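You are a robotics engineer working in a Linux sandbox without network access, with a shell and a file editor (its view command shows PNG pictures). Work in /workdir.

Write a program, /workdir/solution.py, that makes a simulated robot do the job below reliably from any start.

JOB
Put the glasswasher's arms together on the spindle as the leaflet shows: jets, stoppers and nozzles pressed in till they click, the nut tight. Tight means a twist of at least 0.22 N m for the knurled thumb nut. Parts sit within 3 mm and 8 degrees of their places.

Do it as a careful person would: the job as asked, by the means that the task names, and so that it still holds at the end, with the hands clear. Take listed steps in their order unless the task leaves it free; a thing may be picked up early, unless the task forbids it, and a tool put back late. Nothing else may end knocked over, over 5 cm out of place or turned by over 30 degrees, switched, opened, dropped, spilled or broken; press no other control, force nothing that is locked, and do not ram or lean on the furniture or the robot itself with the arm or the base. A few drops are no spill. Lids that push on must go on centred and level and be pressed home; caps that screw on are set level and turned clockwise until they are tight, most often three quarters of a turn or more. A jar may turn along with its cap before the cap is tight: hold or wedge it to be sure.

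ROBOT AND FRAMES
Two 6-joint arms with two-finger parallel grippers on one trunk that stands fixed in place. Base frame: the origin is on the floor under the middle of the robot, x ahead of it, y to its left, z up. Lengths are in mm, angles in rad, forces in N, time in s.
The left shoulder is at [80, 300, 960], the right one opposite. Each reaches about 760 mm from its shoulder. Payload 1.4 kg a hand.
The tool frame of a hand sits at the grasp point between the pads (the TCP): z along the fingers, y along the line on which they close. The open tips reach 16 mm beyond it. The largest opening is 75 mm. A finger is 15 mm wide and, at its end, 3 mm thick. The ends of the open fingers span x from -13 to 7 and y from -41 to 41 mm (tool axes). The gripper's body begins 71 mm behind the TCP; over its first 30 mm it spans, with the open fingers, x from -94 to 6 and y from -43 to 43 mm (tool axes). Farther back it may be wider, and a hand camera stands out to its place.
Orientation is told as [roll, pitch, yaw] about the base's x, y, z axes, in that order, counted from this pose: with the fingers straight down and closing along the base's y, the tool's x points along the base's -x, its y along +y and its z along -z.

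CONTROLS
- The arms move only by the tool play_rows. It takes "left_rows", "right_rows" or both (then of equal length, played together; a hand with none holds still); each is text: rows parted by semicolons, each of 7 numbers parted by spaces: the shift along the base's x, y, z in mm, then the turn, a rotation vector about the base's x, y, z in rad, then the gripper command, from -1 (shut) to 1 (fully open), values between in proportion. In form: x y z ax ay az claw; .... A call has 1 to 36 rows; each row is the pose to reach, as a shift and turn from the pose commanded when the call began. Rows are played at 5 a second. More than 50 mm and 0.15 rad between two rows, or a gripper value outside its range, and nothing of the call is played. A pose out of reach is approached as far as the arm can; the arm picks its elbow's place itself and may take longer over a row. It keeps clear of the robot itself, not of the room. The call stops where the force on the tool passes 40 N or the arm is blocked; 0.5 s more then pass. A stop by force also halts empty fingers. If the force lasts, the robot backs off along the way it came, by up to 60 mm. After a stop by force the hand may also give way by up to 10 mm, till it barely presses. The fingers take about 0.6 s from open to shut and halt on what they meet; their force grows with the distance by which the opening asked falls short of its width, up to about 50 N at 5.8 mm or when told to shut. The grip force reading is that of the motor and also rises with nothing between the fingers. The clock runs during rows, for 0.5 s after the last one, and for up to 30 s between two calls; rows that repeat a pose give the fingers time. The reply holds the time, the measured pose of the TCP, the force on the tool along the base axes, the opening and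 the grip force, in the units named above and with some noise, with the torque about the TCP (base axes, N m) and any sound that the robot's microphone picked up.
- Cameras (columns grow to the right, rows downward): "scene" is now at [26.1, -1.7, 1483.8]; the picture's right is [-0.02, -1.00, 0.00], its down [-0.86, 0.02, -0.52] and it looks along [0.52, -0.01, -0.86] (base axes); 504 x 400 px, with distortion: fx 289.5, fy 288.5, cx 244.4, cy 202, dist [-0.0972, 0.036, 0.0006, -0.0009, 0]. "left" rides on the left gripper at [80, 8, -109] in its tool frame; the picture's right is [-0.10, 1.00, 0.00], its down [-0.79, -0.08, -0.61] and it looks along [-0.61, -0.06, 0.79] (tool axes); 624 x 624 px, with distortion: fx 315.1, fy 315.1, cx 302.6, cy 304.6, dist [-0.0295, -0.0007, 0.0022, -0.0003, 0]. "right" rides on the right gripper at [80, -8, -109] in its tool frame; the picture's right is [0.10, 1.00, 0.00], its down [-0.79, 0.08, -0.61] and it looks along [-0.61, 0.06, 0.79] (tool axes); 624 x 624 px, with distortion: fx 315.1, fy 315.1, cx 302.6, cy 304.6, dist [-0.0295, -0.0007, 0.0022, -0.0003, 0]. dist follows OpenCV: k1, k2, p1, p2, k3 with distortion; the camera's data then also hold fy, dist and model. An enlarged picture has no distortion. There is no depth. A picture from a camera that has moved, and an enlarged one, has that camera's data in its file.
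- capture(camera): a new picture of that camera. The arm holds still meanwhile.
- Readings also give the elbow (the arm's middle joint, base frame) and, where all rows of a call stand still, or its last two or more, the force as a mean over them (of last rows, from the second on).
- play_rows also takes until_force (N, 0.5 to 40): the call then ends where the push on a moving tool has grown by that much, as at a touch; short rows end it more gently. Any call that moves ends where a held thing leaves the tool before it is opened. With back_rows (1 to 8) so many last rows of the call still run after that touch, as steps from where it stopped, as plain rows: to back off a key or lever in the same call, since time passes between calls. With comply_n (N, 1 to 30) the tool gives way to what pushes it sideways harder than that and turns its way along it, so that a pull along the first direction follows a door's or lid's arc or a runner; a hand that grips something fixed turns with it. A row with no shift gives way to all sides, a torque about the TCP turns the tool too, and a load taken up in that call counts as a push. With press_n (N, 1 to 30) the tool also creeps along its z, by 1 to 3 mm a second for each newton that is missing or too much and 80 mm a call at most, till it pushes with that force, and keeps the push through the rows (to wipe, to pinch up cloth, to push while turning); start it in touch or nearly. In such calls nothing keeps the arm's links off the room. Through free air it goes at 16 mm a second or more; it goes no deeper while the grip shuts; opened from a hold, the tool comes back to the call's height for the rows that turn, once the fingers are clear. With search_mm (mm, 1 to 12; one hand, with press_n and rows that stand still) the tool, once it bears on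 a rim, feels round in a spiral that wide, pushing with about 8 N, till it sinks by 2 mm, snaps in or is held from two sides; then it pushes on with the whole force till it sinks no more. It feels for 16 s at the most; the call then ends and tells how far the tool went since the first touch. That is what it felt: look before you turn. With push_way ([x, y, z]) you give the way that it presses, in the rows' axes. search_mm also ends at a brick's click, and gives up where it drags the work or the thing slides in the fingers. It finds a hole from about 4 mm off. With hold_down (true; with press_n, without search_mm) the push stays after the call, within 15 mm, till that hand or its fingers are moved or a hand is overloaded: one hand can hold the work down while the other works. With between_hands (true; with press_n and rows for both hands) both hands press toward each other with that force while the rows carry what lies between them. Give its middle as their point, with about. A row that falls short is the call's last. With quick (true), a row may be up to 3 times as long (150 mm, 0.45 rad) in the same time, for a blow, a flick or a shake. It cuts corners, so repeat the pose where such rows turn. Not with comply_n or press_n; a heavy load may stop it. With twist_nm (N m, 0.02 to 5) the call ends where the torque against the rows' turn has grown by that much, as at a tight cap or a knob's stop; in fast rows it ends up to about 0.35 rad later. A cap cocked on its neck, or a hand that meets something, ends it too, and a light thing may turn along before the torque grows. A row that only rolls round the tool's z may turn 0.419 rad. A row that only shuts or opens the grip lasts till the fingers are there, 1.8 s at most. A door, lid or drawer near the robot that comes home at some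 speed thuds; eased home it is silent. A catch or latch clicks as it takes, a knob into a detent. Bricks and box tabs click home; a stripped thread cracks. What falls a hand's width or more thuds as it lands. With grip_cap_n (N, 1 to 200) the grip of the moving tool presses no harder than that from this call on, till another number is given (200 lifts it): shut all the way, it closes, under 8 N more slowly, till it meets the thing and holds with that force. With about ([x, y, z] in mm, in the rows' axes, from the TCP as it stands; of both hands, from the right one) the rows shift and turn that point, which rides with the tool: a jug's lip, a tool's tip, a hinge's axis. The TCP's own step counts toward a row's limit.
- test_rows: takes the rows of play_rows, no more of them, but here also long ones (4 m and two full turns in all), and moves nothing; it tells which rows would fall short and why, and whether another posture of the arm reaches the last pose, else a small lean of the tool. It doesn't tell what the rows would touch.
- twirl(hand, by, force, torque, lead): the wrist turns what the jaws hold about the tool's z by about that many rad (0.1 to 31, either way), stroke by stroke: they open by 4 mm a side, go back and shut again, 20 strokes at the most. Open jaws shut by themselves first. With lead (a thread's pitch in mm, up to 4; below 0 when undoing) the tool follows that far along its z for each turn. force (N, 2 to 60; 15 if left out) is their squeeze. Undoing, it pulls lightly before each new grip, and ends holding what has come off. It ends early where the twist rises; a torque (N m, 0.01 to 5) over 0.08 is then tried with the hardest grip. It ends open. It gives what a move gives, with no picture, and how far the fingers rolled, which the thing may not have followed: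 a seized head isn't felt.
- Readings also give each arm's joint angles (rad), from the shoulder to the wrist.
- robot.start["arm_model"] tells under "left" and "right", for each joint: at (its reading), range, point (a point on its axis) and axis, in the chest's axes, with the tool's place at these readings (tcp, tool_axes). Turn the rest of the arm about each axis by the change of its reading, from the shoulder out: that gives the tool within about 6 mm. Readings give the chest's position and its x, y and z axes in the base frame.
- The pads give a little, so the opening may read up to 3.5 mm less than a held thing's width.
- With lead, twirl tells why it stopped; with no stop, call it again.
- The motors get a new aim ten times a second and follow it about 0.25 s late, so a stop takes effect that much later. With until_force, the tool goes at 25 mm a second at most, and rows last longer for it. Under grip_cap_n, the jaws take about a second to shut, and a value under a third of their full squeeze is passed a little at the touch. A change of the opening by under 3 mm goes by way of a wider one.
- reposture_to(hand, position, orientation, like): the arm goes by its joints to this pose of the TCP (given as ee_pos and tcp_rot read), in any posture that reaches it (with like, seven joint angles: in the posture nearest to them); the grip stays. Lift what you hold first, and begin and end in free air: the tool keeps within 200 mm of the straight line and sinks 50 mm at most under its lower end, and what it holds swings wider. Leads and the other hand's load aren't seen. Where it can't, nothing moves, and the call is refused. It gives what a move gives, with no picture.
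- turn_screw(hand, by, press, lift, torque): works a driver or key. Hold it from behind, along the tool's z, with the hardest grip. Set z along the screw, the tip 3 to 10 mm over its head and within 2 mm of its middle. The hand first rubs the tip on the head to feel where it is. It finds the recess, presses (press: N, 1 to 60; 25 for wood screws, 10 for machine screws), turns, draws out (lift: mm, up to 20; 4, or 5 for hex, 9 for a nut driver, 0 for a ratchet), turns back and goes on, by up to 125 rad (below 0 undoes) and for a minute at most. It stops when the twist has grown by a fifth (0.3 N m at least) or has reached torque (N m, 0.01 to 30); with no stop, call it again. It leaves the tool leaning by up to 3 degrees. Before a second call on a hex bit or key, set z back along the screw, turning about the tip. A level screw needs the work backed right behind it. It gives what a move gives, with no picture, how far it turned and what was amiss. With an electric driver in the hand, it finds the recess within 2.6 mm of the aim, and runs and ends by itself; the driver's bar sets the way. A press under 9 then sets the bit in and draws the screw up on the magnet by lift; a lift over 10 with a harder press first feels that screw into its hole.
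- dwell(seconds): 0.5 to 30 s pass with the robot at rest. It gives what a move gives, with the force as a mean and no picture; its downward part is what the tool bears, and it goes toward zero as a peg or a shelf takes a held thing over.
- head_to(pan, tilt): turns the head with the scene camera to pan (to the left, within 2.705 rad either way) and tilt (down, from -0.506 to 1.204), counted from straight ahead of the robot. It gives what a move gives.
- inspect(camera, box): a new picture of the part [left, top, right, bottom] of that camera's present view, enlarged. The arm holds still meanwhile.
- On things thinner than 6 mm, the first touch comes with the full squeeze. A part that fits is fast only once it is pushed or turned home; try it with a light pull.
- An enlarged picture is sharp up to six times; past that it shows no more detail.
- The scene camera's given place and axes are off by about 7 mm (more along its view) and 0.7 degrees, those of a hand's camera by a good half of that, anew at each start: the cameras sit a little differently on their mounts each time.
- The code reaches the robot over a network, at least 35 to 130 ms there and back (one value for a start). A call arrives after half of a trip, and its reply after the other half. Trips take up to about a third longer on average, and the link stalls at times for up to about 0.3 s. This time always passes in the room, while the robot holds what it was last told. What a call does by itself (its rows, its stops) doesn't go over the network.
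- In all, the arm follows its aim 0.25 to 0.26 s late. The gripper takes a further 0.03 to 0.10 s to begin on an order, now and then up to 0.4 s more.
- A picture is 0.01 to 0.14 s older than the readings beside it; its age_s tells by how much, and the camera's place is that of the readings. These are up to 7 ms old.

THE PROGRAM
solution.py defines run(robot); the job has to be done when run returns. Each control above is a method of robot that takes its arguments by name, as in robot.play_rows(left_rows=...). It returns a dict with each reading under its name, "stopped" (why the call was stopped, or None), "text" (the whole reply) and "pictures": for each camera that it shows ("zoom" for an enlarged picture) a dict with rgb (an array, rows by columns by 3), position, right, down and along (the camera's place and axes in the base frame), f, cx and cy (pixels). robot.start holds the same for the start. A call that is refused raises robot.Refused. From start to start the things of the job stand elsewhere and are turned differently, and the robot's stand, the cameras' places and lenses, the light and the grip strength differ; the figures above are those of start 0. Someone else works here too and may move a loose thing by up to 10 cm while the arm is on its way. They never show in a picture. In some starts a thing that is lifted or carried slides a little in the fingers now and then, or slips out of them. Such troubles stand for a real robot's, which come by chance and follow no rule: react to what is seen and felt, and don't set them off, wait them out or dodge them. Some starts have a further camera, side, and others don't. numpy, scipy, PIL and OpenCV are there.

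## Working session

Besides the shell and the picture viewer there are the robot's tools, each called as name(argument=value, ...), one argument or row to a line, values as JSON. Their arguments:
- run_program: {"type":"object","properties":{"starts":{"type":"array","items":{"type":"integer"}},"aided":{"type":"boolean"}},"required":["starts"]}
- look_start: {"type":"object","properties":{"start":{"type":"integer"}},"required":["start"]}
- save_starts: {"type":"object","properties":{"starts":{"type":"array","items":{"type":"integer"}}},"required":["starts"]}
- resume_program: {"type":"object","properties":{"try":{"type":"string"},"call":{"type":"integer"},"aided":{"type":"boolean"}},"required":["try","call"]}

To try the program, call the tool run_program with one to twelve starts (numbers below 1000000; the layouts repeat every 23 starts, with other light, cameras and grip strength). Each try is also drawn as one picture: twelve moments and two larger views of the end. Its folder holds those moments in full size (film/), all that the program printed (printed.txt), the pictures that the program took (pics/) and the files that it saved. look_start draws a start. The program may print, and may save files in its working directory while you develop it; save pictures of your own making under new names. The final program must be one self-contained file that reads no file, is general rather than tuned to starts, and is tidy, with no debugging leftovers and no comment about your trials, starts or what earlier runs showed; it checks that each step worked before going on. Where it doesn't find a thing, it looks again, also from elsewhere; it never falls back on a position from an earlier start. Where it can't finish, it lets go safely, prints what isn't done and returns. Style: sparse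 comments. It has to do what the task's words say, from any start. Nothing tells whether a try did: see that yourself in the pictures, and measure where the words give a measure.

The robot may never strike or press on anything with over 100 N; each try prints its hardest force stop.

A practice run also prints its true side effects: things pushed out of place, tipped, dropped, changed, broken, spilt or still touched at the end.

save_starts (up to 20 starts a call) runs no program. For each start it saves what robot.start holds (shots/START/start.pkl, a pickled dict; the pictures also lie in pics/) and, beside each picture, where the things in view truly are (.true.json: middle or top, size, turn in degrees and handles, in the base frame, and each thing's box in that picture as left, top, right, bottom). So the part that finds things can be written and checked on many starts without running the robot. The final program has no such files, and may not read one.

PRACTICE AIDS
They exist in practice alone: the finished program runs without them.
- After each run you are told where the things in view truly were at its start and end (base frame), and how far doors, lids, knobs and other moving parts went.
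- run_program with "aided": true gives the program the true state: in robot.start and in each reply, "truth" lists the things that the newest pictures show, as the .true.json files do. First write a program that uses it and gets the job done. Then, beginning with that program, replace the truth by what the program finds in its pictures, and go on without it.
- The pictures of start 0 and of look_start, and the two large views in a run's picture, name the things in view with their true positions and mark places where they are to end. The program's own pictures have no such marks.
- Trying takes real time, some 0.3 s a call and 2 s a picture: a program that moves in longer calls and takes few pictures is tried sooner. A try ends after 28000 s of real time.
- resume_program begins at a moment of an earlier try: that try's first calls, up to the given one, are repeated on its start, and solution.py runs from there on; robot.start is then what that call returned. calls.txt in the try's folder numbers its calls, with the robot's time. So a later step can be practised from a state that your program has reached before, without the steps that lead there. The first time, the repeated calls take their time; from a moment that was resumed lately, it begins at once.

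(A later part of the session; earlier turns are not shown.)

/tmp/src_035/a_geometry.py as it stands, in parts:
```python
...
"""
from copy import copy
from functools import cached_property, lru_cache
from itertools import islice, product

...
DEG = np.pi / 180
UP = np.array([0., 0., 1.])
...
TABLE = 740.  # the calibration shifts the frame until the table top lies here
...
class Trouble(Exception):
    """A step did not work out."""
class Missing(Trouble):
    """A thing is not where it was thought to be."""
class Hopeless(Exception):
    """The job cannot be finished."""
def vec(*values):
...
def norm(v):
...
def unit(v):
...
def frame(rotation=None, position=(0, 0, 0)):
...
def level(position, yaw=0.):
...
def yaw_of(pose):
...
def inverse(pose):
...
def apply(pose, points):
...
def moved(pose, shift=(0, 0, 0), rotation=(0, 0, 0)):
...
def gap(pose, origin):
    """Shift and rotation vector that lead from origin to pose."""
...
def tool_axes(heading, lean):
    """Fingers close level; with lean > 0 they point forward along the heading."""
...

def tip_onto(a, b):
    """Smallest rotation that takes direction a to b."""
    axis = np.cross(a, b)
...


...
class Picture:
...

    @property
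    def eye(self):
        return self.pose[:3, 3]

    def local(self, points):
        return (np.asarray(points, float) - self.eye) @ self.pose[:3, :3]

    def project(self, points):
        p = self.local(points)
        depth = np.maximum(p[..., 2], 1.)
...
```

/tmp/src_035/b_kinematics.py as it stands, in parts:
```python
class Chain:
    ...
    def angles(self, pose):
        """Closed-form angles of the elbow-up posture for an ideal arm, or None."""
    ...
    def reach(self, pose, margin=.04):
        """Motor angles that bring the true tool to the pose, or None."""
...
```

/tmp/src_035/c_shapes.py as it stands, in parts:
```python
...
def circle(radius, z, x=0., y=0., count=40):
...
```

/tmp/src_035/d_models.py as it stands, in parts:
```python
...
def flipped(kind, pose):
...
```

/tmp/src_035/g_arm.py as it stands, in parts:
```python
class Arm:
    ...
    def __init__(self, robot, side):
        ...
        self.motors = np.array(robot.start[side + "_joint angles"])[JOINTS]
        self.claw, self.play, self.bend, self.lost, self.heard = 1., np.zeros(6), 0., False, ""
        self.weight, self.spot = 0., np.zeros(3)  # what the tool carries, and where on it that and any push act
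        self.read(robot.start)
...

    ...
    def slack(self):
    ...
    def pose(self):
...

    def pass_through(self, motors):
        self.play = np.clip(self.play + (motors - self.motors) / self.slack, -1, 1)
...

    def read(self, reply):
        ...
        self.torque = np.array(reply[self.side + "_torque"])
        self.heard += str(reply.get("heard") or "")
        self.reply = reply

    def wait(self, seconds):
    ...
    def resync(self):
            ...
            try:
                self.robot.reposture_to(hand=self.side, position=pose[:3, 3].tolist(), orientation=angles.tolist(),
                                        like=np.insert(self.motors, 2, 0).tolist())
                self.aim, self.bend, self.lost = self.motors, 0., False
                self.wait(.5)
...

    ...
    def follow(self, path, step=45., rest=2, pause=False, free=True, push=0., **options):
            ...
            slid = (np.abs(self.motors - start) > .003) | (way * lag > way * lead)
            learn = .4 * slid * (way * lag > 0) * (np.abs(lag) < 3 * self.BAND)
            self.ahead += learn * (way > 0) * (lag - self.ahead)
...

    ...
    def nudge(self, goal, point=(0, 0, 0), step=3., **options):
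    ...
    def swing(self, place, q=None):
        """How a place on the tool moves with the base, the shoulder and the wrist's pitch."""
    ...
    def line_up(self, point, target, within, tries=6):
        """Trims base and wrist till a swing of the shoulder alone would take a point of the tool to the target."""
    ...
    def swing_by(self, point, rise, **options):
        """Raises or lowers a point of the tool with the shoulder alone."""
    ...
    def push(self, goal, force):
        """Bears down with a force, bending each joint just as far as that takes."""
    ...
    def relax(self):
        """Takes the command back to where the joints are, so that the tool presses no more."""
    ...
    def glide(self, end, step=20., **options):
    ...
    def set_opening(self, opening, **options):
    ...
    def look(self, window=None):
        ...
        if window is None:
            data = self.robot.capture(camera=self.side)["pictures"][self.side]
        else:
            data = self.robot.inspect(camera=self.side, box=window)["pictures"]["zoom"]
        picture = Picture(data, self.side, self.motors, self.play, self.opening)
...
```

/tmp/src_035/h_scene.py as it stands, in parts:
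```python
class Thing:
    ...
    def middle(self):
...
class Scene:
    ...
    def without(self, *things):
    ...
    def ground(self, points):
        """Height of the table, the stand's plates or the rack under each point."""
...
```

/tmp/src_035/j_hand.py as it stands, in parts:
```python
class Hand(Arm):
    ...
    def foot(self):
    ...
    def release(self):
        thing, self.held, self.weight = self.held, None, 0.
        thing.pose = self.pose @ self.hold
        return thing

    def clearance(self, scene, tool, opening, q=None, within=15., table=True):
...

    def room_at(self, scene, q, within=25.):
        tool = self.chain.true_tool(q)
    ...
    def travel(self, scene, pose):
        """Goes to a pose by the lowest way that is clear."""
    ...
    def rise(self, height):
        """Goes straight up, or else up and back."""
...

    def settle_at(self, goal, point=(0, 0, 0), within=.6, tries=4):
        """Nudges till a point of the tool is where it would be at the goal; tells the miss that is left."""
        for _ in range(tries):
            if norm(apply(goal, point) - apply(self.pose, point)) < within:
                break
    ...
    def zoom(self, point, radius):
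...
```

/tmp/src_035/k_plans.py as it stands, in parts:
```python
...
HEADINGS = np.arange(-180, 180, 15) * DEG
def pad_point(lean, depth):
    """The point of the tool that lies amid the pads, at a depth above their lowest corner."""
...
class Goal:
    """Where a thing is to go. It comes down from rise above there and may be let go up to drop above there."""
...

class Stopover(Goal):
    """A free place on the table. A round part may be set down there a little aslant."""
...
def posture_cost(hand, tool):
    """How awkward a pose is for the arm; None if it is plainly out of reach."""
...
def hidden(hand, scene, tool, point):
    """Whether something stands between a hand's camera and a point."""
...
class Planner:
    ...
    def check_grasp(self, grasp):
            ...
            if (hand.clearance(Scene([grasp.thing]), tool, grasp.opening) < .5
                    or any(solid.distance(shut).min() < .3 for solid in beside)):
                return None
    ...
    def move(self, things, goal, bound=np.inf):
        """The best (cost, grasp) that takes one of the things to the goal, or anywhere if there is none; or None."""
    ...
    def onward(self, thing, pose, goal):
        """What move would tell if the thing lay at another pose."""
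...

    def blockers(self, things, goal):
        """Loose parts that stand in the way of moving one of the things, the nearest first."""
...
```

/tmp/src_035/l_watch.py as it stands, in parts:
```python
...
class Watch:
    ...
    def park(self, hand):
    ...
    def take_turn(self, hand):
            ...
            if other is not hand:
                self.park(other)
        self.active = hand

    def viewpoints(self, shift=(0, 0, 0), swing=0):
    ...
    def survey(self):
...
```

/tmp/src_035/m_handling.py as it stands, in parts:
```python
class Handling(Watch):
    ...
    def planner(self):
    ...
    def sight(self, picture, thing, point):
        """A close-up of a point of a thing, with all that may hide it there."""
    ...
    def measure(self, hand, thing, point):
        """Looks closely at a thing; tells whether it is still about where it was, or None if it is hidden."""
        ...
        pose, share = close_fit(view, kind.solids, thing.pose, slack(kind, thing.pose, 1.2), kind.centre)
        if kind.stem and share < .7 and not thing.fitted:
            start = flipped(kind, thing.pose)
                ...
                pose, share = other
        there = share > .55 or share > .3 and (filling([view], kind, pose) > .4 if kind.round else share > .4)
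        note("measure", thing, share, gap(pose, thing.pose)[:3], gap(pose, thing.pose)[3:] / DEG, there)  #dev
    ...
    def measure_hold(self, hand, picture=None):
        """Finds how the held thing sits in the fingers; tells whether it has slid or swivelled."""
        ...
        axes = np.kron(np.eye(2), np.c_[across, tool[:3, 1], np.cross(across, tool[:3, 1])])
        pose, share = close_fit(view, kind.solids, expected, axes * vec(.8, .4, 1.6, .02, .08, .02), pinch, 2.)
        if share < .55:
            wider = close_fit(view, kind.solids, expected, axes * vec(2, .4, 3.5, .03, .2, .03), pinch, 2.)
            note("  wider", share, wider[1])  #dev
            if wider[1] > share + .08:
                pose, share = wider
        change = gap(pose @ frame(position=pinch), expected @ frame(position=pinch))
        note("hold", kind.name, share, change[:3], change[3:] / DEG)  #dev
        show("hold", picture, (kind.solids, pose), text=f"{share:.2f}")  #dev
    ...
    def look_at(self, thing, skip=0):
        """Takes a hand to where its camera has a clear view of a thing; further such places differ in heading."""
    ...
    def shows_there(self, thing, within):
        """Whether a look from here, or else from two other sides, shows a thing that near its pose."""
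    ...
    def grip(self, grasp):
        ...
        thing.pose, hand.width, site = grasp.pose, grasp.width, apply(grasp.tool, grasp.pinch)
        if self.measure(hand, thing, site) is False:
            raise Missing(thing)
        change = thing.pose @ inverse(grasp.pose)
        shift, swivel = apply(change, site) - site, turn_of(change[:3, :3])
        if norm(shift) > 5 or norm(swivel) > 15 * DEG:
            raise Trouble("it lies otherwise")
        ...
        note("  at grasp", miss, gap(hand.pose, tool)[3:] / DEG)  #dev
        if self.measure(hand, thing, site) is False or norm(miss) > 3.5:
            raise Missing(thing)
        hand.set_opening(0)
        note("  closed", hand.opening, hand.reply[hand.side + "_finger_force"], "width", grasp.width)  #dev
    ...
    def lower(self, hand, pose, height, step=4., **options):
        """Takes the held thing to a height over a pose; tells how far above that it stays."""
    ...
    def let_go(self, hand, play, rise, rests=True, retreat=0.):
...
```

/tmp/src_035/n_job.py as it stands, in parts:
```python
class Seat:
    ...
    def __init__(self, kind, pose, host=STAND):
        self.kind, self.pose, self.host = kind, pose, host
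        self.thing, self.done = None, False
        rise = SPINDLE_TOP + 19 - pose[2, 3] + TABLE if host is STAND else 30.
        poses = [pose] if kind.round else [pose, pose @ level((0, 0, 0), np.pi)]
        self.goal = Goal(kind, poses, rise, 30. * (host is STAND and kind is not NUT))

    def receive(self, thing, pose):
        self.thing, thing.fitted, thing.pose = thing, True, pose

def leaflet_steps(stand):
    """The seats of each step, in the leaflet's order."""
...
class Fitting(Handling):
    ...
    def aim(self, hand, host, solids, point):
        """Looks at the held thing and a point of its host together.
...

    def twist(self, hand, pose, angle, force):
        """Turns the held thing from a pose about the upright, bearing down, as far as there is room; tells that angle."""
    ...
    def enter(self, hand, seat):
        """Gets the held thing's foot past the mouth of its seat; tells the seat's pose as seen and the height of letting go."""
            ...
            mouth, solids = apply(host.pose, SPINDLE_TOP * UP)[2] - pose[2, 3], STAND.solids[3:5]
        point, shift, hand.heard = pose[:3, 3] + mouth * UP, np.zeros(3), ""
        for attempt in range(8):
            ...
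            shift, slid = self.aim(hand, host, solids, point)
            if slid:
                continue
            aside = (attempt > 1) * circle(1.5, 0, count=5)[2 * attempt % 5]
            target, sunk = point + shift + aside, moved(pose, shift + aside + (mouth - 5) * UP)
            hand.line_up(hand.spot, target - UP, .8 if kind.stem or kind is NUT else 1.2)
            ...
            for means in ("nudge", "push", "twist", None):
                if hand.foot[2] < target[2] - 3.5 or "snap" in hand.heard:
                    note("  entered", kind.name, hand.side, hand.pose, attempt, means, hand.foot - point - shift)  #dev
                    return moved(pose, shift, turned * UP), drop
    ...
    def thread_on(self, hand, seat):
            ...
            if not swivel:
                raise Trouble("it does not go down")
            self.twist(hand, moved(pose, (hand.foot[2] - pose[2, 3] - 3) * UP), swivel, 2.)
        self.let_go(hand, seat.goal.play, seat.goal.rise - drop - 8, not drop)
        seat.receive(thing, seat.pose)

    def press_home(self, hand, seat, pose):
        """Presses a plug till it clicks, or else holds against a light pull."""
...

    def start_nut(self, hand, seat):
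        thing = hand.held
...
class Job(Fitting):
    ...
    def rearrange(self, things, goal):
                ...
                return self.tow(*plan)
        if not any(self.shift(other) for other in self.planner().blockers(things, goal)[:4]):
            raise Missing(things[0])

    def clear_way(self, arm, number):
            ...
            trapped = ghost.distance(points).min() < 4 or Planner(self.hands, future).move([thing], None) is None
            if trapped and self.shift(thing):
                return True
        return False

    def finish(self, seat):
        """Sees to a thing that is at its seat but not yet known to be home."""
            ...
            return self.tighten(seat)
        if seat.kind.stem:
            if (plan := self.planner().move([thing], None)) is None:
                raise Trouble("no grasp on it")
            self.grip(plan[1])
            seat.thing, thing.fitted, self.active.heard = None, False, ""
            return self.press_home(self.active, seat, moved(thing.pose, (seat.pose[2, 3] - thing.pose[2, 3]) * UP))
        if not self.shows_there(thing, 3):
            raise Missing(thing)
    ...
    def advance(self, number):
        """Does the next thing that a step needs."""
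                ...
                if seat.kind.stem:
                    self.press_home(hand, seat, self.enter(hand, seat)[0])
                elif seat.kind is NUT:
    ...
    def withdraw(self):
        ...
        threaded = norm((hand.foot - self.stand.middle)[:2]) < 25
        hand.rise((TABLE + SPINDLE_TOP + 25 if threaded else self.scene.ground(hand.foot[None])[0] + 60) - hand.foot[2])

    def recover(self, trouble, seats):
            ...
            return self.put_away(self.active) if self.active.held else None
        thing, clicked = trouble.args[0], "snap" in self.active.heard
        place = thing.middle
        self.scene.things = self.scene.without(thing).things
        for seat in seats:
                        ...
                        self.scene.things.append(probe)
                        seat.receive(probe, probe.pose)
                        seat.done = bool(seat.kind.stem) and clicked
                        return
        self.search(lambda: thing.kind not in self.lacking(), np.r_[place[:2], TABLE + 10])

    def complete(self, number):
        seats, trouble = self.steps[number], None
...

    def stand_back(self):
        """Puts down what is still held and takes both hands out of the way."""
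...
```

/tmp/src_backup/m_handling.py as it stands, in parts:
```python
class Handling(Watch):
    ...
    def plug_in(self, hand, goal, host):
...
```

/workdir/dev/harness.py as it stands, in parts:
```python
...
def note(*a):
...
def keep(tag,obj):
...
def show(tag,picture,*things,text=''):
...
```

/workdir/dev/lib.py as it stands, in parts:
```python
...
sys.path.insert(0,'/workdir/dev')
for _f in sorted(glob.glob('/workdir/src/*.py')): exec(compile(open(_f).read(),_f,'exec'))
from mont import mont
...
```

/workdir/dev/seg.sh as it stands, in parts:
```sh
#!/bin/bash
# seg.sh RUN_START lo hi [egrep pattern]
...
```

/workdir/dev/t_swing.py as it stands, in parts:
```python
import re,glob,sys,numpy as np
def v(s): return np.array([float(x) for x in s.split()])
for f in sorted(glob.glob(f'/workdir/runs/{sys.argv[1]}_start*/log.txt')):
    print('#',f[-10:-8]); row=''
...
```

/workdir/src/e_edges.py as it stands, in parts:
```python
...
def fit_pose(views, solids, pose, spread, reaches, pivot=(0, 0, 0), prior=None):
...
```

```bash
cd /workdir; cp -r src /tmp/src_036pre; python3 - <<'EOF'
import re
def sub(path, old, new, count=1):
    s=open(path).read()
    assert s.count(old)>=1, (path, old)
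    assert count!=1 or s.count(old)==1, (path, old, s.count(old))
    open(path,'w').write(s.replace(old,new))
g='src/g_arm.py'
sub(g,'''        self.claw, self.play, self.bend, self.lost, self.heard = 1., np.zeros(6), 0., False, ""
''','''        self.claw, self.play, self.bend, self.lost = 1., np.zeros(6), 0., False
        self.clicks = []  # 1 for each plug heard to snap in, -1 for each heard to pop out
''')
sub(g,'''    def pass_through(self, motors):''','''    @property
    def clicked(self):
        return self.clicks[-1:] == [1]

    def listen(self, reply):
        self.clicks += [1 if word == "snap" else -1 for word in re.findall("snap|pop", str(reply.get("heard")))]
        return reply

    def pass_through(self, motors):''')
sub(g,'''        self.heard += str(reply.get("heard") or "")
        self.reply = reply
''','''        self.reply = self.listen(reply)
''')
sub(g,'''                self.robot.reposture_to(hand=self.side, position=pose[:3, 3].tolist(), orientation=angles.tolist(),
                                        like=np.insert(self.motors, 2, 0).tolist())
''','''                self.listen(self.robot.reposture_to(hand=self.side, position=pose[:3, 3].tolist(),
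                                                    orientation=angles.tolist(), like=np.insert(self.motors, 2, 0).tolist()))
''')
sub(g,'''            data = self.robot.capture(camera=self.side)["pictures"][self.side]''','''            data = self.listen(self.robot.capture(camera=self.side))["pictures"][self.side]''')
sub(g,'''            data = self.robot.inspect(camera=self.side, box=window)["pictures"]["zoom"]''','''            data = self.listen(self.robot.inspect(camera=self.side, box=window))["pictures"]["zoom"]''')
sub('src/a_geometry.py','from copy import copy\n','import re\nfrom copy import copy\n')
sub('src/l_watch.py','''                self.park(other)
        self.active = hand''','''                self.park(other)
        hand.lost |= hand is not self.active  # a stop of the other arm resets this one's command too
        self.active = hand''')
EOF
grep -h "heard" runs/035_start*/log.txt | sed -E 's/.*(.heard.: .[^,}]*).*/\1/' | sort | uniq -c; grep -a "at grasp" runs/035_start*/log.txt | awk -F'at grasp' '{print $2}' | tr -d '[]' | awk '{m=sqrt($1*$1+$2*$2+$3*$3); if(m>1.4) print m, $0}'; dev/seg.sh 035_start6 95 112; dev/seg.sh 035_start5 610 626
```

```text
      4 'heard': 'pop'
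     35 'heard': 'snap'
      1 'heard': 'thud'
2.78469  -0.91  1.8  -1.92  0.04  0.18 -0.52
5.10472   3.15 -3.01  2.66 -0.86 -0.15 -0.33
2.59887   1.94 -1.59  0.68 -0.63  0.07 -0.76
3.28764  -2.19 -0.59 -2.38  0.08  0.46 -0.14
3.03635   0.63  2.4  -1.75 -0.08  0.44 -0.21
2.23524  -0.03 -0.15 -2.23 -0.1   0.04 -0.37
3.59908   3.5   0.65 -0.53  0.04 -0.43 -0.3 
3.31831  -2.72  1.88 -0.28 0.29 0.44 0.48
7.56588  2.31 3.23 6.44  0.57 -0.27  0.28
5.72769  3.92 1.44 3.92  0.63 -0.62  0.02
2.57936  -0.91  0.55 -2.35  0.67  0.18 -0.5 
1.75031  -0.5   1.06 -1.3   0.08  0.48 -0.76
[96] measure blue jet@[330. -45. 740.] yaw0.0 tilt0.0 0.98 [-1.38 -2.08 -0.05] [-0. -0.02 0.] True
[96] relay nozzle@[524.7 -95.1 745.2] yaw0.0 tilt0.1 T[345. -285. 740.] h-0 l-180 0.62
[96] grip right nozzle@[524.7 -95.1 745.2] yaw0.0 tilt0.1 T[523.6 -93.2 769.5] h-60 l-0 open 28.00 lift [0. 0. 40.]
[99] flipped 0.63 0.60
[99] measure nozzle@[524.7 -95.1 745.2] yaw0.0 tilt0.1 0.63 [2.74 1.34 -0.06] [-0.03 0. 0.] True
[100] stage 0.55 [-0.24 -0.79 1.13]
[101] stage 0.20 [2.23 0.89 2.14]
[102] stage 0 [-3.32 -1.11 -4.02]
[106] at grasp [3.92 1.44 3.92] [0.63 -0.62 0.02]
[107] flipped 0.57 0.54
[107] measure nozzle@[527.4 -93.7 745.1] yaw0.0 tilt0.1 0.57 [-0.35 -0.69 -0.02] [0.02 -0.04 0.] True
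[107] !! trouble Missing(<<run_path>.Thing object at 0x7f50af515910>) 
[107] !! recover Missing nozzle@[527.1 -94.4 745.1] yaw0.0 tilt0.1
[612] measure sleeve@[492.9 -202.7 793.5] yaw0.1 tilt0.0 0.85 [-0.88 0.69 -0.2] [1.4 0.61 0.] True
[612] == fit rinse arm [492.91 -202.69 823.5] 1.74
[612] grip right rinse arm@[438.7 140.2 740.] yaw-1.4 tilt0.1 T[432.7 139.1 760.3] h11 l30 open 48.00 lift [0. 0. 40.]
[616] measure rinse arm@[438.7 140.2 740.] yaw-1.4 tilt0.1 0.68 [1.14 -0.1 0.35] [0.03 -0.12 -0.12] True
[617] stage 0.55 [1.32 2.36 3.74]
[618] stage 0.20 [-0.28 -0.18 0.18]
[619] stage 0 [1.05 1.5 2.65]
[623] at grasp [2.31 3.23 6.44] [0.57 -0.27 0.28]
[624] measure rinse arm@[439.8 140.1 740.3] yaw-1.6 tilt0.1 0.68 [0.12 -0.83 -0.41] [0. -0.11 -0.09] True
[624] !! trouble Missing(<<run_path>.Thing object at 0x7f575b2a4290>) 
[624] STOP abort troubles
[624] END left 7 ['rinse arm'] wall 47.86 MB 228
```

```bash
cd /workdir; cat dev/t_lags.py; for s in 1 2 3 5 6 7; do echo "start $s"; grep -a "stopped" runs/035_start$s/log.txt | cut -c1-110; grep -a "at grasp" runs/035_start$s/log.txt | tr -d '[]' | awk '{m=sqrt($6*$6+$7*$7+$8*$8); printf "%s:%.1f ", $1, m}'; echo; done; sed -n 100,107p runs/035_start6/calls.txt | cut -c1-300
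```

```text
exec(open('/workdir/dev/lib.py').read())
np.set_printoptions(precision=0,suppress=True,linewidth=200)
for f in sorted(glob.glob(f'runs/{sys.argv[1]}/keep/*step.pkl'))[::int(sys.argv[2])]:
    j=fetch(f); print(f[-13:-9],*[f"{h.side[0]} +{h.ahead*1e3} -{-h.behind*1e3}" for h in j.hands])
start 1
[201 t507 c190]   reply play_rows {'stopped': 'stopped in row 8 (right hand): the arm was blocked (hand on som
[328 t758 c210]   reply play_rows {'stopped': 'stopped in row 10 (right hand): the arm was blocked (hand on so
[331 t765 c211]   reply play_rows {'stopped': 'stopped in row 26 (right hand): the arm was blocked (hand on so
[720 t1559 c292]   reply play_rows {'stopped': 'stopped in row 12 (left hand): the held thing left the tool; t
[720 t1559 c292] !! trouble Missing(<<run_path>.Thing object at 0x7feca3a71910>) stopped = self.send(aims[1:] 
60:1.0 82:0.5 121:0.3 163:1.1 186:0.6 221:1.0 246:2.8 270:0.6 313:1.2 355:5.1 386:2.6 459:3.3 484:0.9 508:0.4 532:0.9 554:3.0 635:2.2 663:3.6 690:1.0 717:0.9 
start 2
61:0.9 83:1.1 101:0.5 119:0.6 142:1.0 166:1.3 188:0.8 209:0.8 232:0.3 
start 3
60:0.7 83:0.8 101:1.3 160:0.5 219:0.1 277:0.1 
start 5
[91 t225 c113] !! trouble Missing(<<run_path>.Thing object at 0x7f575b230f30>) stopped = self.send(aims[1:] + 
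[92 t226 c113]   reply play_rows {'stopped': 'stopped in row 3 (right hand): the held thing left the tool; the
61:0.7 86:1.3 120:0.9 142:0.6 175:0.9 205:1.1 241:3.3 274:1.2 378:1.2 410:0.6 444:0.2 465:1.0 497:0.2 520:0.9 551:0.8 571:0.4 594:1.2 623:7.6 
start 6
[185 t471 c185]   reply play_rows {'stopped': 'stopped in row 11 (left hand): the held thing left the tool; th
[185 t471 c185] !! trouble Missing(<<run_path>.Thing object at 0x7f50af488f30>) stopped = self.send(aims[1:] +
[543 t1213 c286]   reply play_rows {'stopped': 'stopped in row 12 (left hand): the held thing left the tool; t
[543 t1213 c286] !! trouble Missing(<<run_path>.Thing object at 0x7f50af488e20>) stopped = self.send(aims[1:] 
60:0.4 83:0.9 106:5.7 134:0.4 160:0.2 180:1.3 214:0.8 245:2.6 334:0.6 356:0.6 378:0.6 401:1.0 423:0.5 451:0.5 473:0.9 498:0.8 519:1.2 540:0.5 
start 7
[163 t390 c122]   reply play_rows {'stopped': 'stopped in row 9 (right hand): the arm was blocked (hand on som
61:1.1 83:1.2 101:0.6 127:0.6 149:0.7 187:1.8 232:1.2 265:0.7 289:0.3 311:1.3 338:0.7 377:0.4 481:1.0 590:1.1 
100 250.8 s play_rows
101 253.0 s play_rows
102 254.9 s play_rows
103 257.4 s play_rows
104 259.5 s play_rows
105 261.7 s play_rows
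106 264.3 s play_rows
107 264.4 s inspect
```

```bash
cd /workdir; python3 dev/t_lags.py 035_start6 2 | head -12; python3 dev/t_lags.py 035_start5 3 | tail -5; for s in 5 6; do grep -a -B3 "at grasp" runs/035_start$s/log.txt | grep -a "stage\|at grasp" | sed -E 's/ t[0-9]+ c[0-9]+//; s/ +/ /g' | awk '{printf "%s | ", substr($0,1,42)} NR%4==0{print ""}' | sed 's/stage//g'; done | head -40
```

```text
0054 r +[ 5. 18. 11. 10. 12. 11.] -[ 7. 21. 14. 12. 14. 11.] l +[ 4. 19. 11. 12. 13.  9.] -[ 6. 23. 16. 14. 15. 14.]
0075 r +[ 5. 18. 11. 10. 12. 11.] -[ 7. 21. 14. 12. 14. 11.] l +[ 4. 20. 21. 18. 10.  8.] -[ 5. 28. 26. 23. 13. 12.]
0126 r +[ 7. 21. 14. 12. 12. 11.] -[ 7. 24. 14. 15. 12. 11.] l +[ 5. 21. 11. 13. 12.  9.] -[ 5. 25. 23. 20. 13. 12.]
0172 r +[ 7. 25.  9. 17. 12. 14.] -[ 6. 25. 21. 13. 14.  9.] l +[ 5. 18. 11. 12. 13.  9.] -[ 7. 21. 16. 21. 13. 15.]
0233 r +[ 7. 18.  8. 15. 17. 12.] -[12. 27. 23. 13. 10. 17.] l +[ 5. 21. 14. 13.  9. 11.] -[ 5. 33. 16. 18. 13. 10.]
0327 r +[ 8. 18. 22.  8. 18.  9.] -[ 6. 34. 18. 24. 11. 13.] l +[ 6. 20. 11. 11. 12. 13.] -[ 4. 21. 21. 11. 15. 11.]
0372 r +[ 5. 25. 11. 11. 13. 12.] -[ 7. 27. 17. 14. 10. 11.] l +[ 6. 20. 14. 11. 11. 13.] -[ 5. 21. 21. 12. 15. 11.]
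0415 r +[ 7. 20. 18. 10.  9. 10.] -[ 6. 30. 14. 16.  8.  9.] l +[ 6. 20. 14. 11. 11. 13.] -[ 5. 21. 21. 12. 15. 11.]
0445 r +[ 6. 21. 16. 12.  9.  9.] -[ 5. 26. 16. 24.  9.  8.] l +[ 5. 17. 15. 13. 11. 10.] -[ 5. 19. 20. 15. 16. 11.]
0488 r +[ 7. 26. 10. 11.  9.  9.] -[ 5. 30. 20. 12.  6.  9.] l +[ 5. 22. 15.  7. 12. 12.] -[ 6. 26. 13. 10. 14. 11.]
0533 r +[ 7. 26. 10. 12.  9.  9.] -[ 6. 25. 20. 12.  6.  9.] l +[ 6. 23. 11. 10. 12. 11.] -[ 4. 34. 16. 16. 10. 12.]
0169 r +[ 7. 22.  7. 12. 10.  8.] -[ 7. 28. 19.  5. 12.  9.] l +[ 6. 14. 20. 15. 17. 15.] -[ 3. 28. 19. 21. 19.  7.]
0268 r +[ 8. 19. 12. 13. 12.  8.] -[ 9. 27. 13. 12.  9. 10.] l +[ 6. 14. 20. 15. 17. 15.] -[ 3. 28. 19. 21. 19.  7.]
0436 r +[ 5. 19. 13.  9. 10. 10.] -[ 8. 34. 14.  5.  7.  7.] l +[ 6. 14. 20. 15. 17. 15.] -[ 3. 28. 19. 21. 19.  7.]
0513 r +[ 6. 20. 14. 10.  6.  9.] -[ 6. 34. 14.  8.  8. 10.] l +[ 6. 14. 20. 15. 17. 15.] -[ 3. 28. 19. 21. 19.  7.]
0587 r +[ 6. 19. 10. 13.  8.  9.] -[ 6. 37. 12.  7. 10.  9.] l +[ 6. 14. 20. 15. 17. 15.] -[ 3. 28. 19. 21. 19.  7.]
[59]  0.55 [-1. -1.56 0.67] | [60]  0.20 [-0.41 -0.72 1.55] | [61]  0 [0.34 0.41 0.39] | [61] at grasp [0.34 0.41 0.39] [0.29 0.26  | 
[80]  0.55 [-1.45 1.49 -1.57] | [81]  0.20 [1.37 1.19 0.66] | [82]  0 [-1.47 -0.15 -0.38] | [86] at grasp [ 1.02 -0.37 0.72] [-0.01 -0 | 
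[117]  0.55 [0.34 0.13 1.05] | [118]  0.20 [1.49 0.87 3.44] | [119]  0 [0.48 0.08 1.21] | [120] at grasp [0.69 0.22 0.46] [ 0.27 -0. | 
[140]  0.55 [-1.97 -0.39 -1.99] | [141]  0.20 [ 0.33 0.73 -1.43] | [142]  0 [-0.27 0.21 -0.45] | [142] at grasp [-0.27 0.21 -0.45] [ 0.16 - | 
[173]  0.55 [-0.14 0.8 0.25] | [174]  0.20 [-0.32 0.33 -0.24] | [175]  0 [0.01 0.64 0.66] | [175] at grasp [0.01 0.64 0.66] [ 0.2 0.13 | 
[199]  0.55 [-0.07 0.01 1.44] | [200]  0.20 [-0.19 0.25 2.2 ] | [201]  0 [ 0.53 -0.23 3.37] | [205] at grasp [ 0.74 -0.35 -0.76] [-0.22  | 
[235]  0.55 [-3.61 2.19 -5.07] | [236]  0.20 [-2.25 1.62 -6.52] | [237]  0 [ 2.03 -0.6 0.64] | [241] at grasp [-2.72 1.88 -0.28] [0.29 0. | 
[272]  0.55 [-0.75 -0.89 -1.24] | [273]  0.20 [-0.14 -0.41 -0.83] | [274]  0 [-0.37 -0.84 -0.78] | [274] at grasp [-0.37 -0.84 -0.78] [ 0. -0 | 
[376]  0.55 [-1.88 -1.6 -2.34] | [377]  0.20 [-0.06 -0.48 -0.27] | [378]  0 [-0.8 0.37 -0.87] | [378] at grasp [-0.8 0.37 -0.87] [-0.09 0. | 
[408]  0.55 [-1.49 -2.97 -2.82] | [409]  0.20 [ 0.68 0.64 -1.22] | [410]  0 [ 0.42 0.16 -0.33] | [410] at grasp [ 0.42 0.16 -0.33] [ 0. -0. | 
[440]  0.55 [-0.19 0.23 -0.25] | [441]  0.20 [-0.12 0.13 0.13] | [442]  0 [-1.07 -0.92 -2.21] | [444] at grasp [-0.16 0.15 -0.12] [ 0.01 - | 
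[463]  0.55 [-1.57 0.29 -2.08] | [464]  0.20 [-1.49 -0.08 -0.89] | [465]  0 [-0.74 0.13 -0.62] | [465] at grasp [-0.74 0.13 -0.62] [ 0. 0.2 | 
[495]  0.55 [0.32 0.53 0.57] | [496]  0.20 [0.65 0.74 0.46] | [497]  0 [ 0.13 -0.02 0.17] | [497] at grasp [ 0.13 -0.02 0.17] [ 0.1 -0 | 
[517]  0.55 [ 1. -0.69 1.73] | [518]  0.20 [-0.21 0.12 1.86] | [519]  0 [ 0.45 -0. 1.95] | [520] at grasp [ 0.07 0.28 -0.83] [ 0.18 - | 
[549]  0.55 [-0.53 0.93 0.12] | [550]  0.20 [3.23 0.31 1.51] | [551]  0 [0.58 0.24 0.43] | [551] at grasp [0.58 0.24 0.43] [ 0. -0.26 | 
[569]  0.55 [ 0.36 0.58 -0.34] | [570]  0.20 [0.01 0.03 0.16] | [571]  0 [ 0.37 0.1 -0.15] | [571] at grasp [ 0.37 0.1 -0.15] [ 0.09 -0 | 
[592]  0.55 [ 0.34 -2.61 3.01] | [593]  0.20 [-0.22 -1.17 0.95] | [594]  0 [-0.06 1.09 -0.49] | [594] at grasp [-0.06 1.09 -0.49] [-0.4 0. | 
[617]  0.55 [1.32 2.36 3.74] | [618]  0.20 [-0.28 -0.18 0.18] | [619]  0 [1.05 1.5 2.65] | [623] at grasp [2.31 3.23 6.44] [ 0.57 -0. | 
[58]  0.55 [-0.11 0.02 -0.91] | [59]  0.20 [-0.84 -0.02 -0.45] | [60]  0 [-0.31 0.01 -0.18] | [60] at grasp [-0.31 0.01 -0.18] [0.13 0.0 | 
[80]  0.55 [1.71 0.1 2.68] | [81]  0.20 [-0.8 -0.65 0.54] | [82]  0 [1.34 0.72 1.88] | [83] at grasp [ 0.15 0.27 -0.8 ] [-0.06 -0 | 
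[100]  0.55 [-0.24 -0.79 1.13] | [101]  0.20 [2.23 0.89 2.14] | [102]  0 [-3.32 -1.11 -4.02] | [106] at grasp [3.92 1.44 3.92] [ 0.63 -0. | 
[131]  0.55 [-2.37 0.23 -1.74] | [132]  0.20 [-0.2 -0.03 -0.03] | [133]  0 [-1.23 -0.38 -0.21] | [134] at grasp [-0.33 -0.08 -0.09] [-0.17  | 
[158]  0.55 [0.28 0.06 0.05] | [159]  0.20 [ 0.97 0.22 -0.16] | [160]  0 [ 0.2 -0.03 0.14] | [160] at grasp [ 0.2 -0.03 0.14] [-0.13 -0 | 
[177]  0.55 [ 3.06 -0.58 3.9 ] | [178]  0.20 [ 2.4 -0.26 1.62] | [179]  0 [1.28 0.02 1.7 ] | [180] at grasp [-0.59 0.56 -0.98] [0.21 0. | 
[211]  0.55 [1.08 0.96 2.23] | [212]  0.20 [0.85 1.1 1.24] | [213]  0 [ 0.27 -0.5 2.29] | [214] at grasp [-0.19 0.63 -0.49] [ 0.24 0 | 
[239]  0.55 [ 0.52 -0.8 -7.36] | [240]  0.20 [-5.03 1.72 -9.37] | [241]  0 [ 0.03 -0.82 -2.09] | [245] at grasp [-0.91 0.55 -2.35] [ 0.67 0 | 
[332]  0.55 [-0.21 1.73 -1.48] | [333]  0.20 [-1.01 0.73 -0.47] | [334]  0 [-0.14 0.3 0.53] | [334] at grasp [-0.14 0.3 0.53] [-0.06 0.  | 
[354]  0.55 [-1.37 0.1 -2.09] | [355]  0.20 [-1.4 0.51 -2.36] | [356]  0 [ 0.13 -0.07 -0.59] | [356] at grasp [ 0.13 -0.07 -0.59] [0.08 0 | 
[376]  0.55 [-0.4 0.13 -1.08] | [377]  0.20 [-1.02 -1.19 -1.92] | [378]  0 [-0.29 -0.56 -0.05] | [378] at grasp [-0.29 -0.56 -0.05] [-0.19  | 
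[396]  0.55 [-1.14 -0.22 -1.86] | [397]  0.20 [-0.41 0.06 1.44] | [398]  0 [ 1.21 -0.68 2.5 ] | [401] at grasp [-0.87 0.37 -0.3 ] [-0.35 0 | 
[419]  0.55 [-1. -1.38 -0.35] | [420]  0.20 [-1.19 0.04 -0.67] | [421]  0 [-1.16 -0.22 0.8 ] | [423] at grasp [-0.07 0.22 0.47] [-0.19 0. | 
[449]  0.55 [-1.64 0.42 -1.45] | [450]  0.20 [-0.8 0.15 -0.3 ] | [451]  0 [-0.39 0.03 -0.24] | [451] at grasp [-0.39 0.03 -0.24] [ 0.01 0 | 
[471]  0.55 [1.42 0.94 0.41] | [472]  0.20 [ 0.35 0.5 -0.16] | [473]  0 [ 0.5 0.27 -0.74] | [473] at grasp [ 0.5 0.27 -0.74] [ 0.49 -0 | 
[493]  0.55 [1.05 0.28 1.27] | [494]  0.20 [1.25 0.28 1.27] | [495]  0 [ 0.28 1.58 -0.65] | [498] at grasp [ 0.29 0.55 -0.52] [-0.08 0 | 
[517]  0.55 [-0.35 0.32 -0.44] | [518]  0.20 [-0.39 0.33 -0.59] | [519]  0 [-0.43 0.32 -1.02] | [519] at grasp [-0.43 0.32 -1.02] [ 0.24 0 | 
[538]  0.55 [ 0.59 -1.05 1.79] | [539]  0.20 [ 0.37 -0.97 0.3 ] | [540]  0 [-0.25 -0.35 0.34] | [540] at grasp [-0.25 -0.35 0.34] [ 0.12 - | 
```

```bash
cd /workdir; cat > /tmp/ed.py <<'EOF'
def sub(path, old, new):
    path='/workdir/src/'+path if '/' not in path else path
    s=open(path).read()
    assert s.count(old)==1, (path, old, s.count(old))
    open(path,'w').write(s.replace(old,new))
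def cut(path, start, end, new):
    path='/workdir/src/'+path if '/' not in path else path
    s=open(path).read()
    assert s.count(start)==1, (path,start,s.count(start))
    a=s.index(start); b=s.index(end,a+1) if end else len(s)
    open(path,'w').write(s[:a]+new+s[b:])
EOF
cp /tmp/ed.py dev/ed.py; cat > /tmp/e1.py <<'EOF'
exec(open('/tmp/ed.py').read())
sub('g_arm.py','learn = .4 * slid *','learn = (.7 if step < 5 else .35) * slid *')
sub('j_hand.py','''        thing.pose = self.pose @ self.hold
        return thing''','''        thing.pose, self.spot = self.pose @ self.hold, self.pinch
        return thing''')
sub('j_hand.py','within=.6, tries=4):','within=.6, tries=7):')
sub('j_hand.py','''        for _ in range(tries):
            if norm(apply(goal, point) - apply(self.pose, point)) < within:''','''        for tried in range(tries):
            if norm(apply(goal, point) - apply(self.pose, point)) < within * (1 + tried / tries):''')
k='k_plans.py'
sub(k,'''class Stopover(Goal):''','''class Insertion(Goal):
    """A seat, which the fingers must come at fairly steeply."""

    def tools(self, hold):
        return [(cost, tool) for cost, tool in super().tools(hold) if -15 * DEG < lean_of(tool) < 56 * DEG]


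class Stopover(Goal):''')
sub('a_geometry.py','''def tip_onto(a, b):''','''def lean_of(tool):
    return np.arctan2(-tool[2, 0], -tool[2, 2])


def tip_onto(a, b):''')
sub(k,'.min() < .3 for solid in beside','.min() < 1.5 for solid in beside')
sub(k,'''    def blockers(self, things, goal):''','''    def touches(self, place, depth):
        """Each hand, pose and fingertip point with which the shut fingers seem to reach a place, the easiest first."""
        options = []
        for hand, heading, lean in product(self.hands, HEADINGS, self.LEANS):
            axes, tip = tool_axes(heading, lean), pad_point(lean, depth)
            tool = frame(axes, place - axes @ tip)
            if (awkward := posture_cost(hand, tool)) is not None:
                change = gap(tool, hand.pose)
                options.append((awkward + (norm(change[:3]) > 100) + norm(change[3:]) / 2, hand, tool, tip))
        return [option[1:] for option in sorted(options, key=lambda option: option[0])]

    def press(self, thing):
        """The hand, pose and fingertip point with which to press on a thing's top."""
        others = self.scene.without(thing)
        for hand, tool, tip in self.touches(apply(thing.pose, thing.kind.height * UP), .3):
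            if hand.fits(others, [tool, moved(tool, 20 * UP)], 0, 2) and not hidden(hand, others, tool, thing.middle):
                return hand, tool, tip
        raise Trouble("no room to press on it")

    def shove(self, thing):
        """A hand, and the first and last pose of its shut fingers whose side pushes a part out of a nook; or None."""
        others, skin = self.scene.without(thing), apply(thing.pose, thing.kind.skin)

        @lru_cache(None)
        def frees(*shift):
            passes = all(others.clearance(skin + share * vec(*shift) + UP) > -1 for share in (1, .66, .33))
            return passes and self.onward(thing, moved(thing.pose, shift), None)

        touches = self.touches(np.r_[thing.middle[:2], skin[:, 2].min() + 6], 3)
        for margin, length, (hand, tool, _), side in product((2.5, 1), (18, 35), touches, (-1, 1)):
            way = side * tool[:3, 1]
            first = moved(tool, (((skin - thing.middle) @ way).min() - 9) * way)
            last = moved(first, (length + 4) * way)
            tools = [first, last, (first + last) / 2, *(moved(end, up * UP) for end in (first, last) for up in (15, 30))]
            if hand.fits(others, tools, 0, margin) and frees(*(length * way).round(1)):
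                return hand, first, last
        return None

    def blockers(self, things, goal):''')
sub('j_hand.py','''    def room_at(self''','''    def fits(self, scene, tools, opening, margin):
        """Whether the tool reaches all these poses with room to spare."""
        return all(self.clearance(scene, tool, opening) > margin and (q := self.chain.reach(tool)) is not None
                   and self.clearance(scene, tool, opening, q) > margin for tool in tools)

    def room_at(self''')
m='m_handling.py'
cut(m,'''        if kind.stem and share < .7 and not thing.fitted:''','''        there = share >''','''        guesses = [(thing.pose, slack(kind, thing.pose, 5) * (1, 1, 1, 1, 1, 2))]
        if kind.stem:
            guesses.insert(0, (flipped(kind, thing.pose), slack(kind, flipped(kind, thing.pose), 1.2)))
        for start, spread in guesses:
            if share < (.7 if kind.round else .55) and not thing.fitted:
                other = close_fit(view, kind.solids, start, spread, kind.centre)
                note("  other", share, other[1])  #dev
                if other[1] > max(share + .1, .55):
                    pose, share = other
''')
cut(m,'''        pose, share = close_fit(view, kind.solids, expected, axes * vec(.8''','''        change = gap(pose @ frame(position=pinch)''','''        pose, share = close_fit(view, kind.solids, expected, axes * vec(.8, .4, 1.6, .02, .08, .02), pinch, 2.)
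        if share < .62:
            spread = axes * vec(2, .4, 3, .2 if kind.round else .03, .15, .08)
            wider = close_fit(view, kind.solids, expected, spread, pinch, 2.)
            note("  wider", share, wider[1])  #dev
            if wider[1] > share + .08:
                pose, share = wider
''')
sub(m,'''        if self.measure(hand, thing, site) is False or norm(miss) > 3.5:
            raise Missing(thing)
''','''        if self.measure(hand, thing, site) is False:
            raise Missing(thing)
        if norm(miss) > 3.5:
            raise Trouble("the hand does not settle")
''')
s=open('/workdir/src/'+m).read()
open('/workdir/src/'+m,'w').write(s+'''
    def shove(self, thing):
        """Pushes a small part to where it can be gripped, if there is a way, and has it sought anew."""
        if plan := thing.kind.round and self.planner().shove(thing):
            hand, first, last = plan
            note("shove", hand.side, thing, first, last)  #dev
            self.take_turn(hand)
            hand.set_opening(0)
            hand.travel(self.scene, moved(first, 30 * UP))
            before = thing.middle
            if self.measure(hand, thing, before) is not False:
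                first, last = (moved(tool, thing.middle - before) for tool in (first, last))
                for height in (16, 6, 0):
                    hand.nudge(moved(first, height * UP), step=8.)
                hand.settle_at(first, within=1.5)
                hand.glide(last, 4., free=False)
                hand.rise(30)
            raise Missing(thing)
''')
n='n_job.py'
sub(n,'self.thing, self.done = None, False','self.thing, self.clicked, self.done = None, False, False')
sub(n,'self.goal = Goal(kind','self.goal = Insertion(kind')
sub(n,'''    def twist(self''','''    def poise(self, hand, pose, mouth):
        """Comes down to just over a pose's mouth, along the way in which the shoulder swings."""
        slant = hand.swing(pose[:3, 3] + mouth * UP)[:, 1]
        for height in (14, 7):
            self.lower(hand, moved(pose, height * (slant / slant[2] - UP)), mouth + height, 6.)

    def twist(self''')
cut(n,'''        point, shift, hand.heard =''','''            if slid:''','''        point, shift = pose[:3, 3] + mouth * UP, np.zeros(3)
        for attempt in range(8):
            self.poise(hand, moved(pose, shift), mouth)
            shift, slid = self.aim(hand, host, solids, point)
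''')
sub(n,'''            aside = (attempt > 1) * circle(1.5, 0, count=5)[2 * attempt % 5]
''','''            aside = (attempt > 1) * circle(1.5 if kind.stem else 2.5, 0, count=5)[2 * attempt % 5]
            aside += .5 * unit((hand.chain.shoulder - point) * [1, 1, 0])  # the wrist yields outward at a touch
            truth(self, hand, seat, shift)  #dev
''')
sub(n,'or "snap" in hand.heard:\n                    note("  entered"','or hand.clicked:\n                    note("  entered"')
sub(n,'''                raise Trouble("it does not go down")
            self.twist(hand, moved(pose, (hand.foot[2] - pose[2, 3] - 3) * UP), swivel, 2.)''','''                raise Trouble("it does not go down")
            if not self.measure_hold(hand):
                self.twist(hand, moved(pose, (hand.foot[2] - pose[2, 3] - 3) * UP), swivel, 2.)''')
cut(n,'''    def press_home(self''','''    def start_nut(self''','''    def plug_in(self, hand, seat):
        thing = hand.held
        pose, _ = self.enter(hand, seat)
        for force in (5, 9):
            if not hand.clicked:
                hand.push(pose @ inverse(hand.hold), force)
                note("  push", force, hand.foot - pose[:3, 3], hand.force)  #dev
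        hand.relax()
        place = np.r_[hand.foot[:2], seat.pose[2, 3]]
        self.let_go(hand, seat.goal.play, seat.goal.rise)
        seat.receive(thing, level(place))
        seat.clicked = hand.clicked

    def protrusion(self, hand, seat):
        """How far a close-up shows a plug above its seat, measured against its arm; None if it shows too little."""
        kind, host, point = seat.kind, self.scene.of(seat.host)[0], apply(seat.pose, seat.kind.stem * UP)
        picture = hand.zoom(point, 34)
        seen, arm_share = close_fit(self.sight(picture, host, point), host.kind.solids, host.pose,
                                    vec(1, 1, .7, .002, .002, .004), apply(inverse(host.pose), point))
        home, view = seen @ inverse(host.pose) @ seat.pose, self.sight(picture, seat.thing, point)
        fits = [fit_pose([view], kind.solids, moved(home, height * UP), vec(.2, .2, 1, .01, .01, .001), (1.5, .8, .6),
                         kind.centre) for height in (0, 2)]
        pose, share, _ = max(fits, key=lambda fit: fit[1])
        note("protrusion", kind.name, arm_share, share, gap(pose, home)[:3], "clicked", seat.clicked)  #dev
        show("proud", picture, (host.kind.solids, seen), (kind.solids, pose), text=f"{gap(pose, home)[2]:.2f}")  #dev
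        truth(self, hand, seat)  #dev
        return gap(pose, home)[2] if min(arm_share, share) > .4 else None

    def press_on(self, seat):
        """Presses on a plug's top with the shut fingertips."""
        thing = seat.thing
        hand, tool, tip = self.planner().press(thing)
        note("press on", hand.side, tool)  #dev
        self.take_turn(hand)
        hand.set_opening(0)
        hand.travel(self.scene, moved(tool, 20 * UP))
        hand.hold, hand.spot, hand.clicks = frame(position=tip), tip, []
        self.poise(hand, tool @ hand.hold, 0.)
        if self.measure(hand, thing, thing.middle) is False:
            raise Missing(thing)
        top = apply(thing.pose, thing.kind.height * UP)
        hand.line_up(tip, top, .8)
        hand.swing_by(tip, top[2] - 2 - hand.foot[2], free=False)
        note("  touched", hand.foot - top, hand.force)  #dev
        for force in (5, 9, 14):
            if not hand.clicked:
                hand.push(moved(tool, top - 1.5 * UP - apply(tool, tip)), force)
                note("  push", force, hand.foot - top, hand.force)  #dev
        hand.relax()
        hand.rise(25)
        seat.clicked = hand.clicked if hand.clicks else seat.clicked

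    def secure(self, seat):
        """Presses on a plug until ear and eye agree that it is home, or one of them is sure of it."""
        for presses in range(4):
            height = self.protrusion(self.active, seat)
            height = 1. if height is None else height
            if height < (1.4 if seat.clicked else .7) or seat.clicked and presses:
                seat.thing.pose, seat.done = seat.pose, True
                return
            self.press_on(seat)
        raise Trouble("it does not click")

''')
cut(n,'''        if seat.kind.stem:
            if (plan := self.planner().move([thing], None))''','''        if not self.shows_there(thing, 3):''','''        if seat.kind.stem:
            if norm(self.active.pose[:3, 3] - thing.middle) > 70:
                self.look_at(thing)
            return self.secure(seat)
''')
sub(n,'''                    self.press_home(hand, seat, self.enter(hand, seat)[0])''','''                    self.plug_in(hand, seat)''')
sub(n,'''        if not any(self.shift(other) for other in self.planner().blockers(things, goal)[:4]):
            raise Missing(things[0])''','''        if not any(self.shift(other) for other in self.planner().blockers(things, goal)[:4]):
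            self.shove(things[0])
            raise Missing(things[0])''')
sub(n,'''            if trapped and self.shift(thing):
                return True
''','''            if trapped and self.shift(thing):
                return True
            if trapped and self.planner().move([thing], None) is None:
                self.shove(thing)
''')
sub(n,'''        hand.rise((TABLE + SPINDLE_TOP + 25 if threaded else self.scene.ground(hand.foot[None])[0] + 60) - hand.foot[2])''',
'''        height = TABLE + SPINDLE_TOP + 25 if threaded else self.scene.ground(hand.foot[None])[0] + 60
        hand.rise(max(height - hand.foot[2], 20 * (hand.foot[2] < TABLE + SPINDLE_TOP)))''')
sub(n,'''        thing, clicked = trouble.args[0], "snap" in self.active.heard
        place = thing.middle
''','''        thing = trouble.args[0]
        place = thing.middle
''')
sub(n,'''                        seat.receive(probe, probe.pose)
                        seat.done = bool(seat.kind.stem) and clicked
                        return
''','''                        return seat.receive(probe, probe.pose)
''')
sub(n,'''        self.thing, thing.fitted, thing.pose = thing, True, pose''','''        self.thing, self.clicked, thing.fitted, thing.pose = thing, False, True, pose''')
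cut(n,'''    def complete(self, number):''','''    def stand_back(self):''','''    def heed_pops(self):
        """If a plug was heard to pop out that had not just snapped in, all plugs are to be checked again."""
        if any(min(accumulate(hand.clicks), default=0) < 0 for hand in self.hands):
            note("!! stray pop")  #dev
            for seat in (seat for step in self.steps for seat in step if seat.kind.stem):
                seat.clicked = seat.done = False
        for hand in self.hands:
            hand.clicks = []

    def assemble(self):
        if not self.steps:
            self.survey()
            stand = self.stand
            stand.pose = level(np.r_[apply(stand.pose, 40 * UP)[:2], TABLE], yaw_of(stand.pose))
            self.steps = leaflet_steps(stand.pose)
        tries, trouble = [16 + 5 * len(step) for step in self.steps], None
        while True:
            self.heed_pops()
            number = next((k for k, step in enumerate(self.steps) if not all(seat.done for seat in step)), None)
            if number is None:
                return
            tries[number] -= 1
            if tries[number] < 0:
                raise Hopeless(f"{self.steps[number][0].kind.name}: too many tries")
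            try:
                keep("step", self)  #dev
                trouble = self.recover(trouble, self.steps[number]) if trouble else self.advance(number)
            except Trouble as error:
                note("!! trouble", repr(error), traceback.format_exc().splitlines()[-4].strip())  #dev
                trouble = error

''')
sub('a_geometry.py','import islice, product','import accumulate, islice, product')
EOF
python3 /tmp/e1.py; grep -n "heard" src/*.py
```

```text
src/g_arm.py:15:        self.clicks = []  # 1 for each plug heard to snap in, -1 for each heard to pop out
src/g_arm.py:37:        self.clicks += [1 if word == "snap" else -1 for word in re.findall("snap|pop", str(reply.get("heard")))]
src/n_job.py:392:        """If a plug was heard to pop out that had not just snapped in, all plugs are to be checked again."""
```

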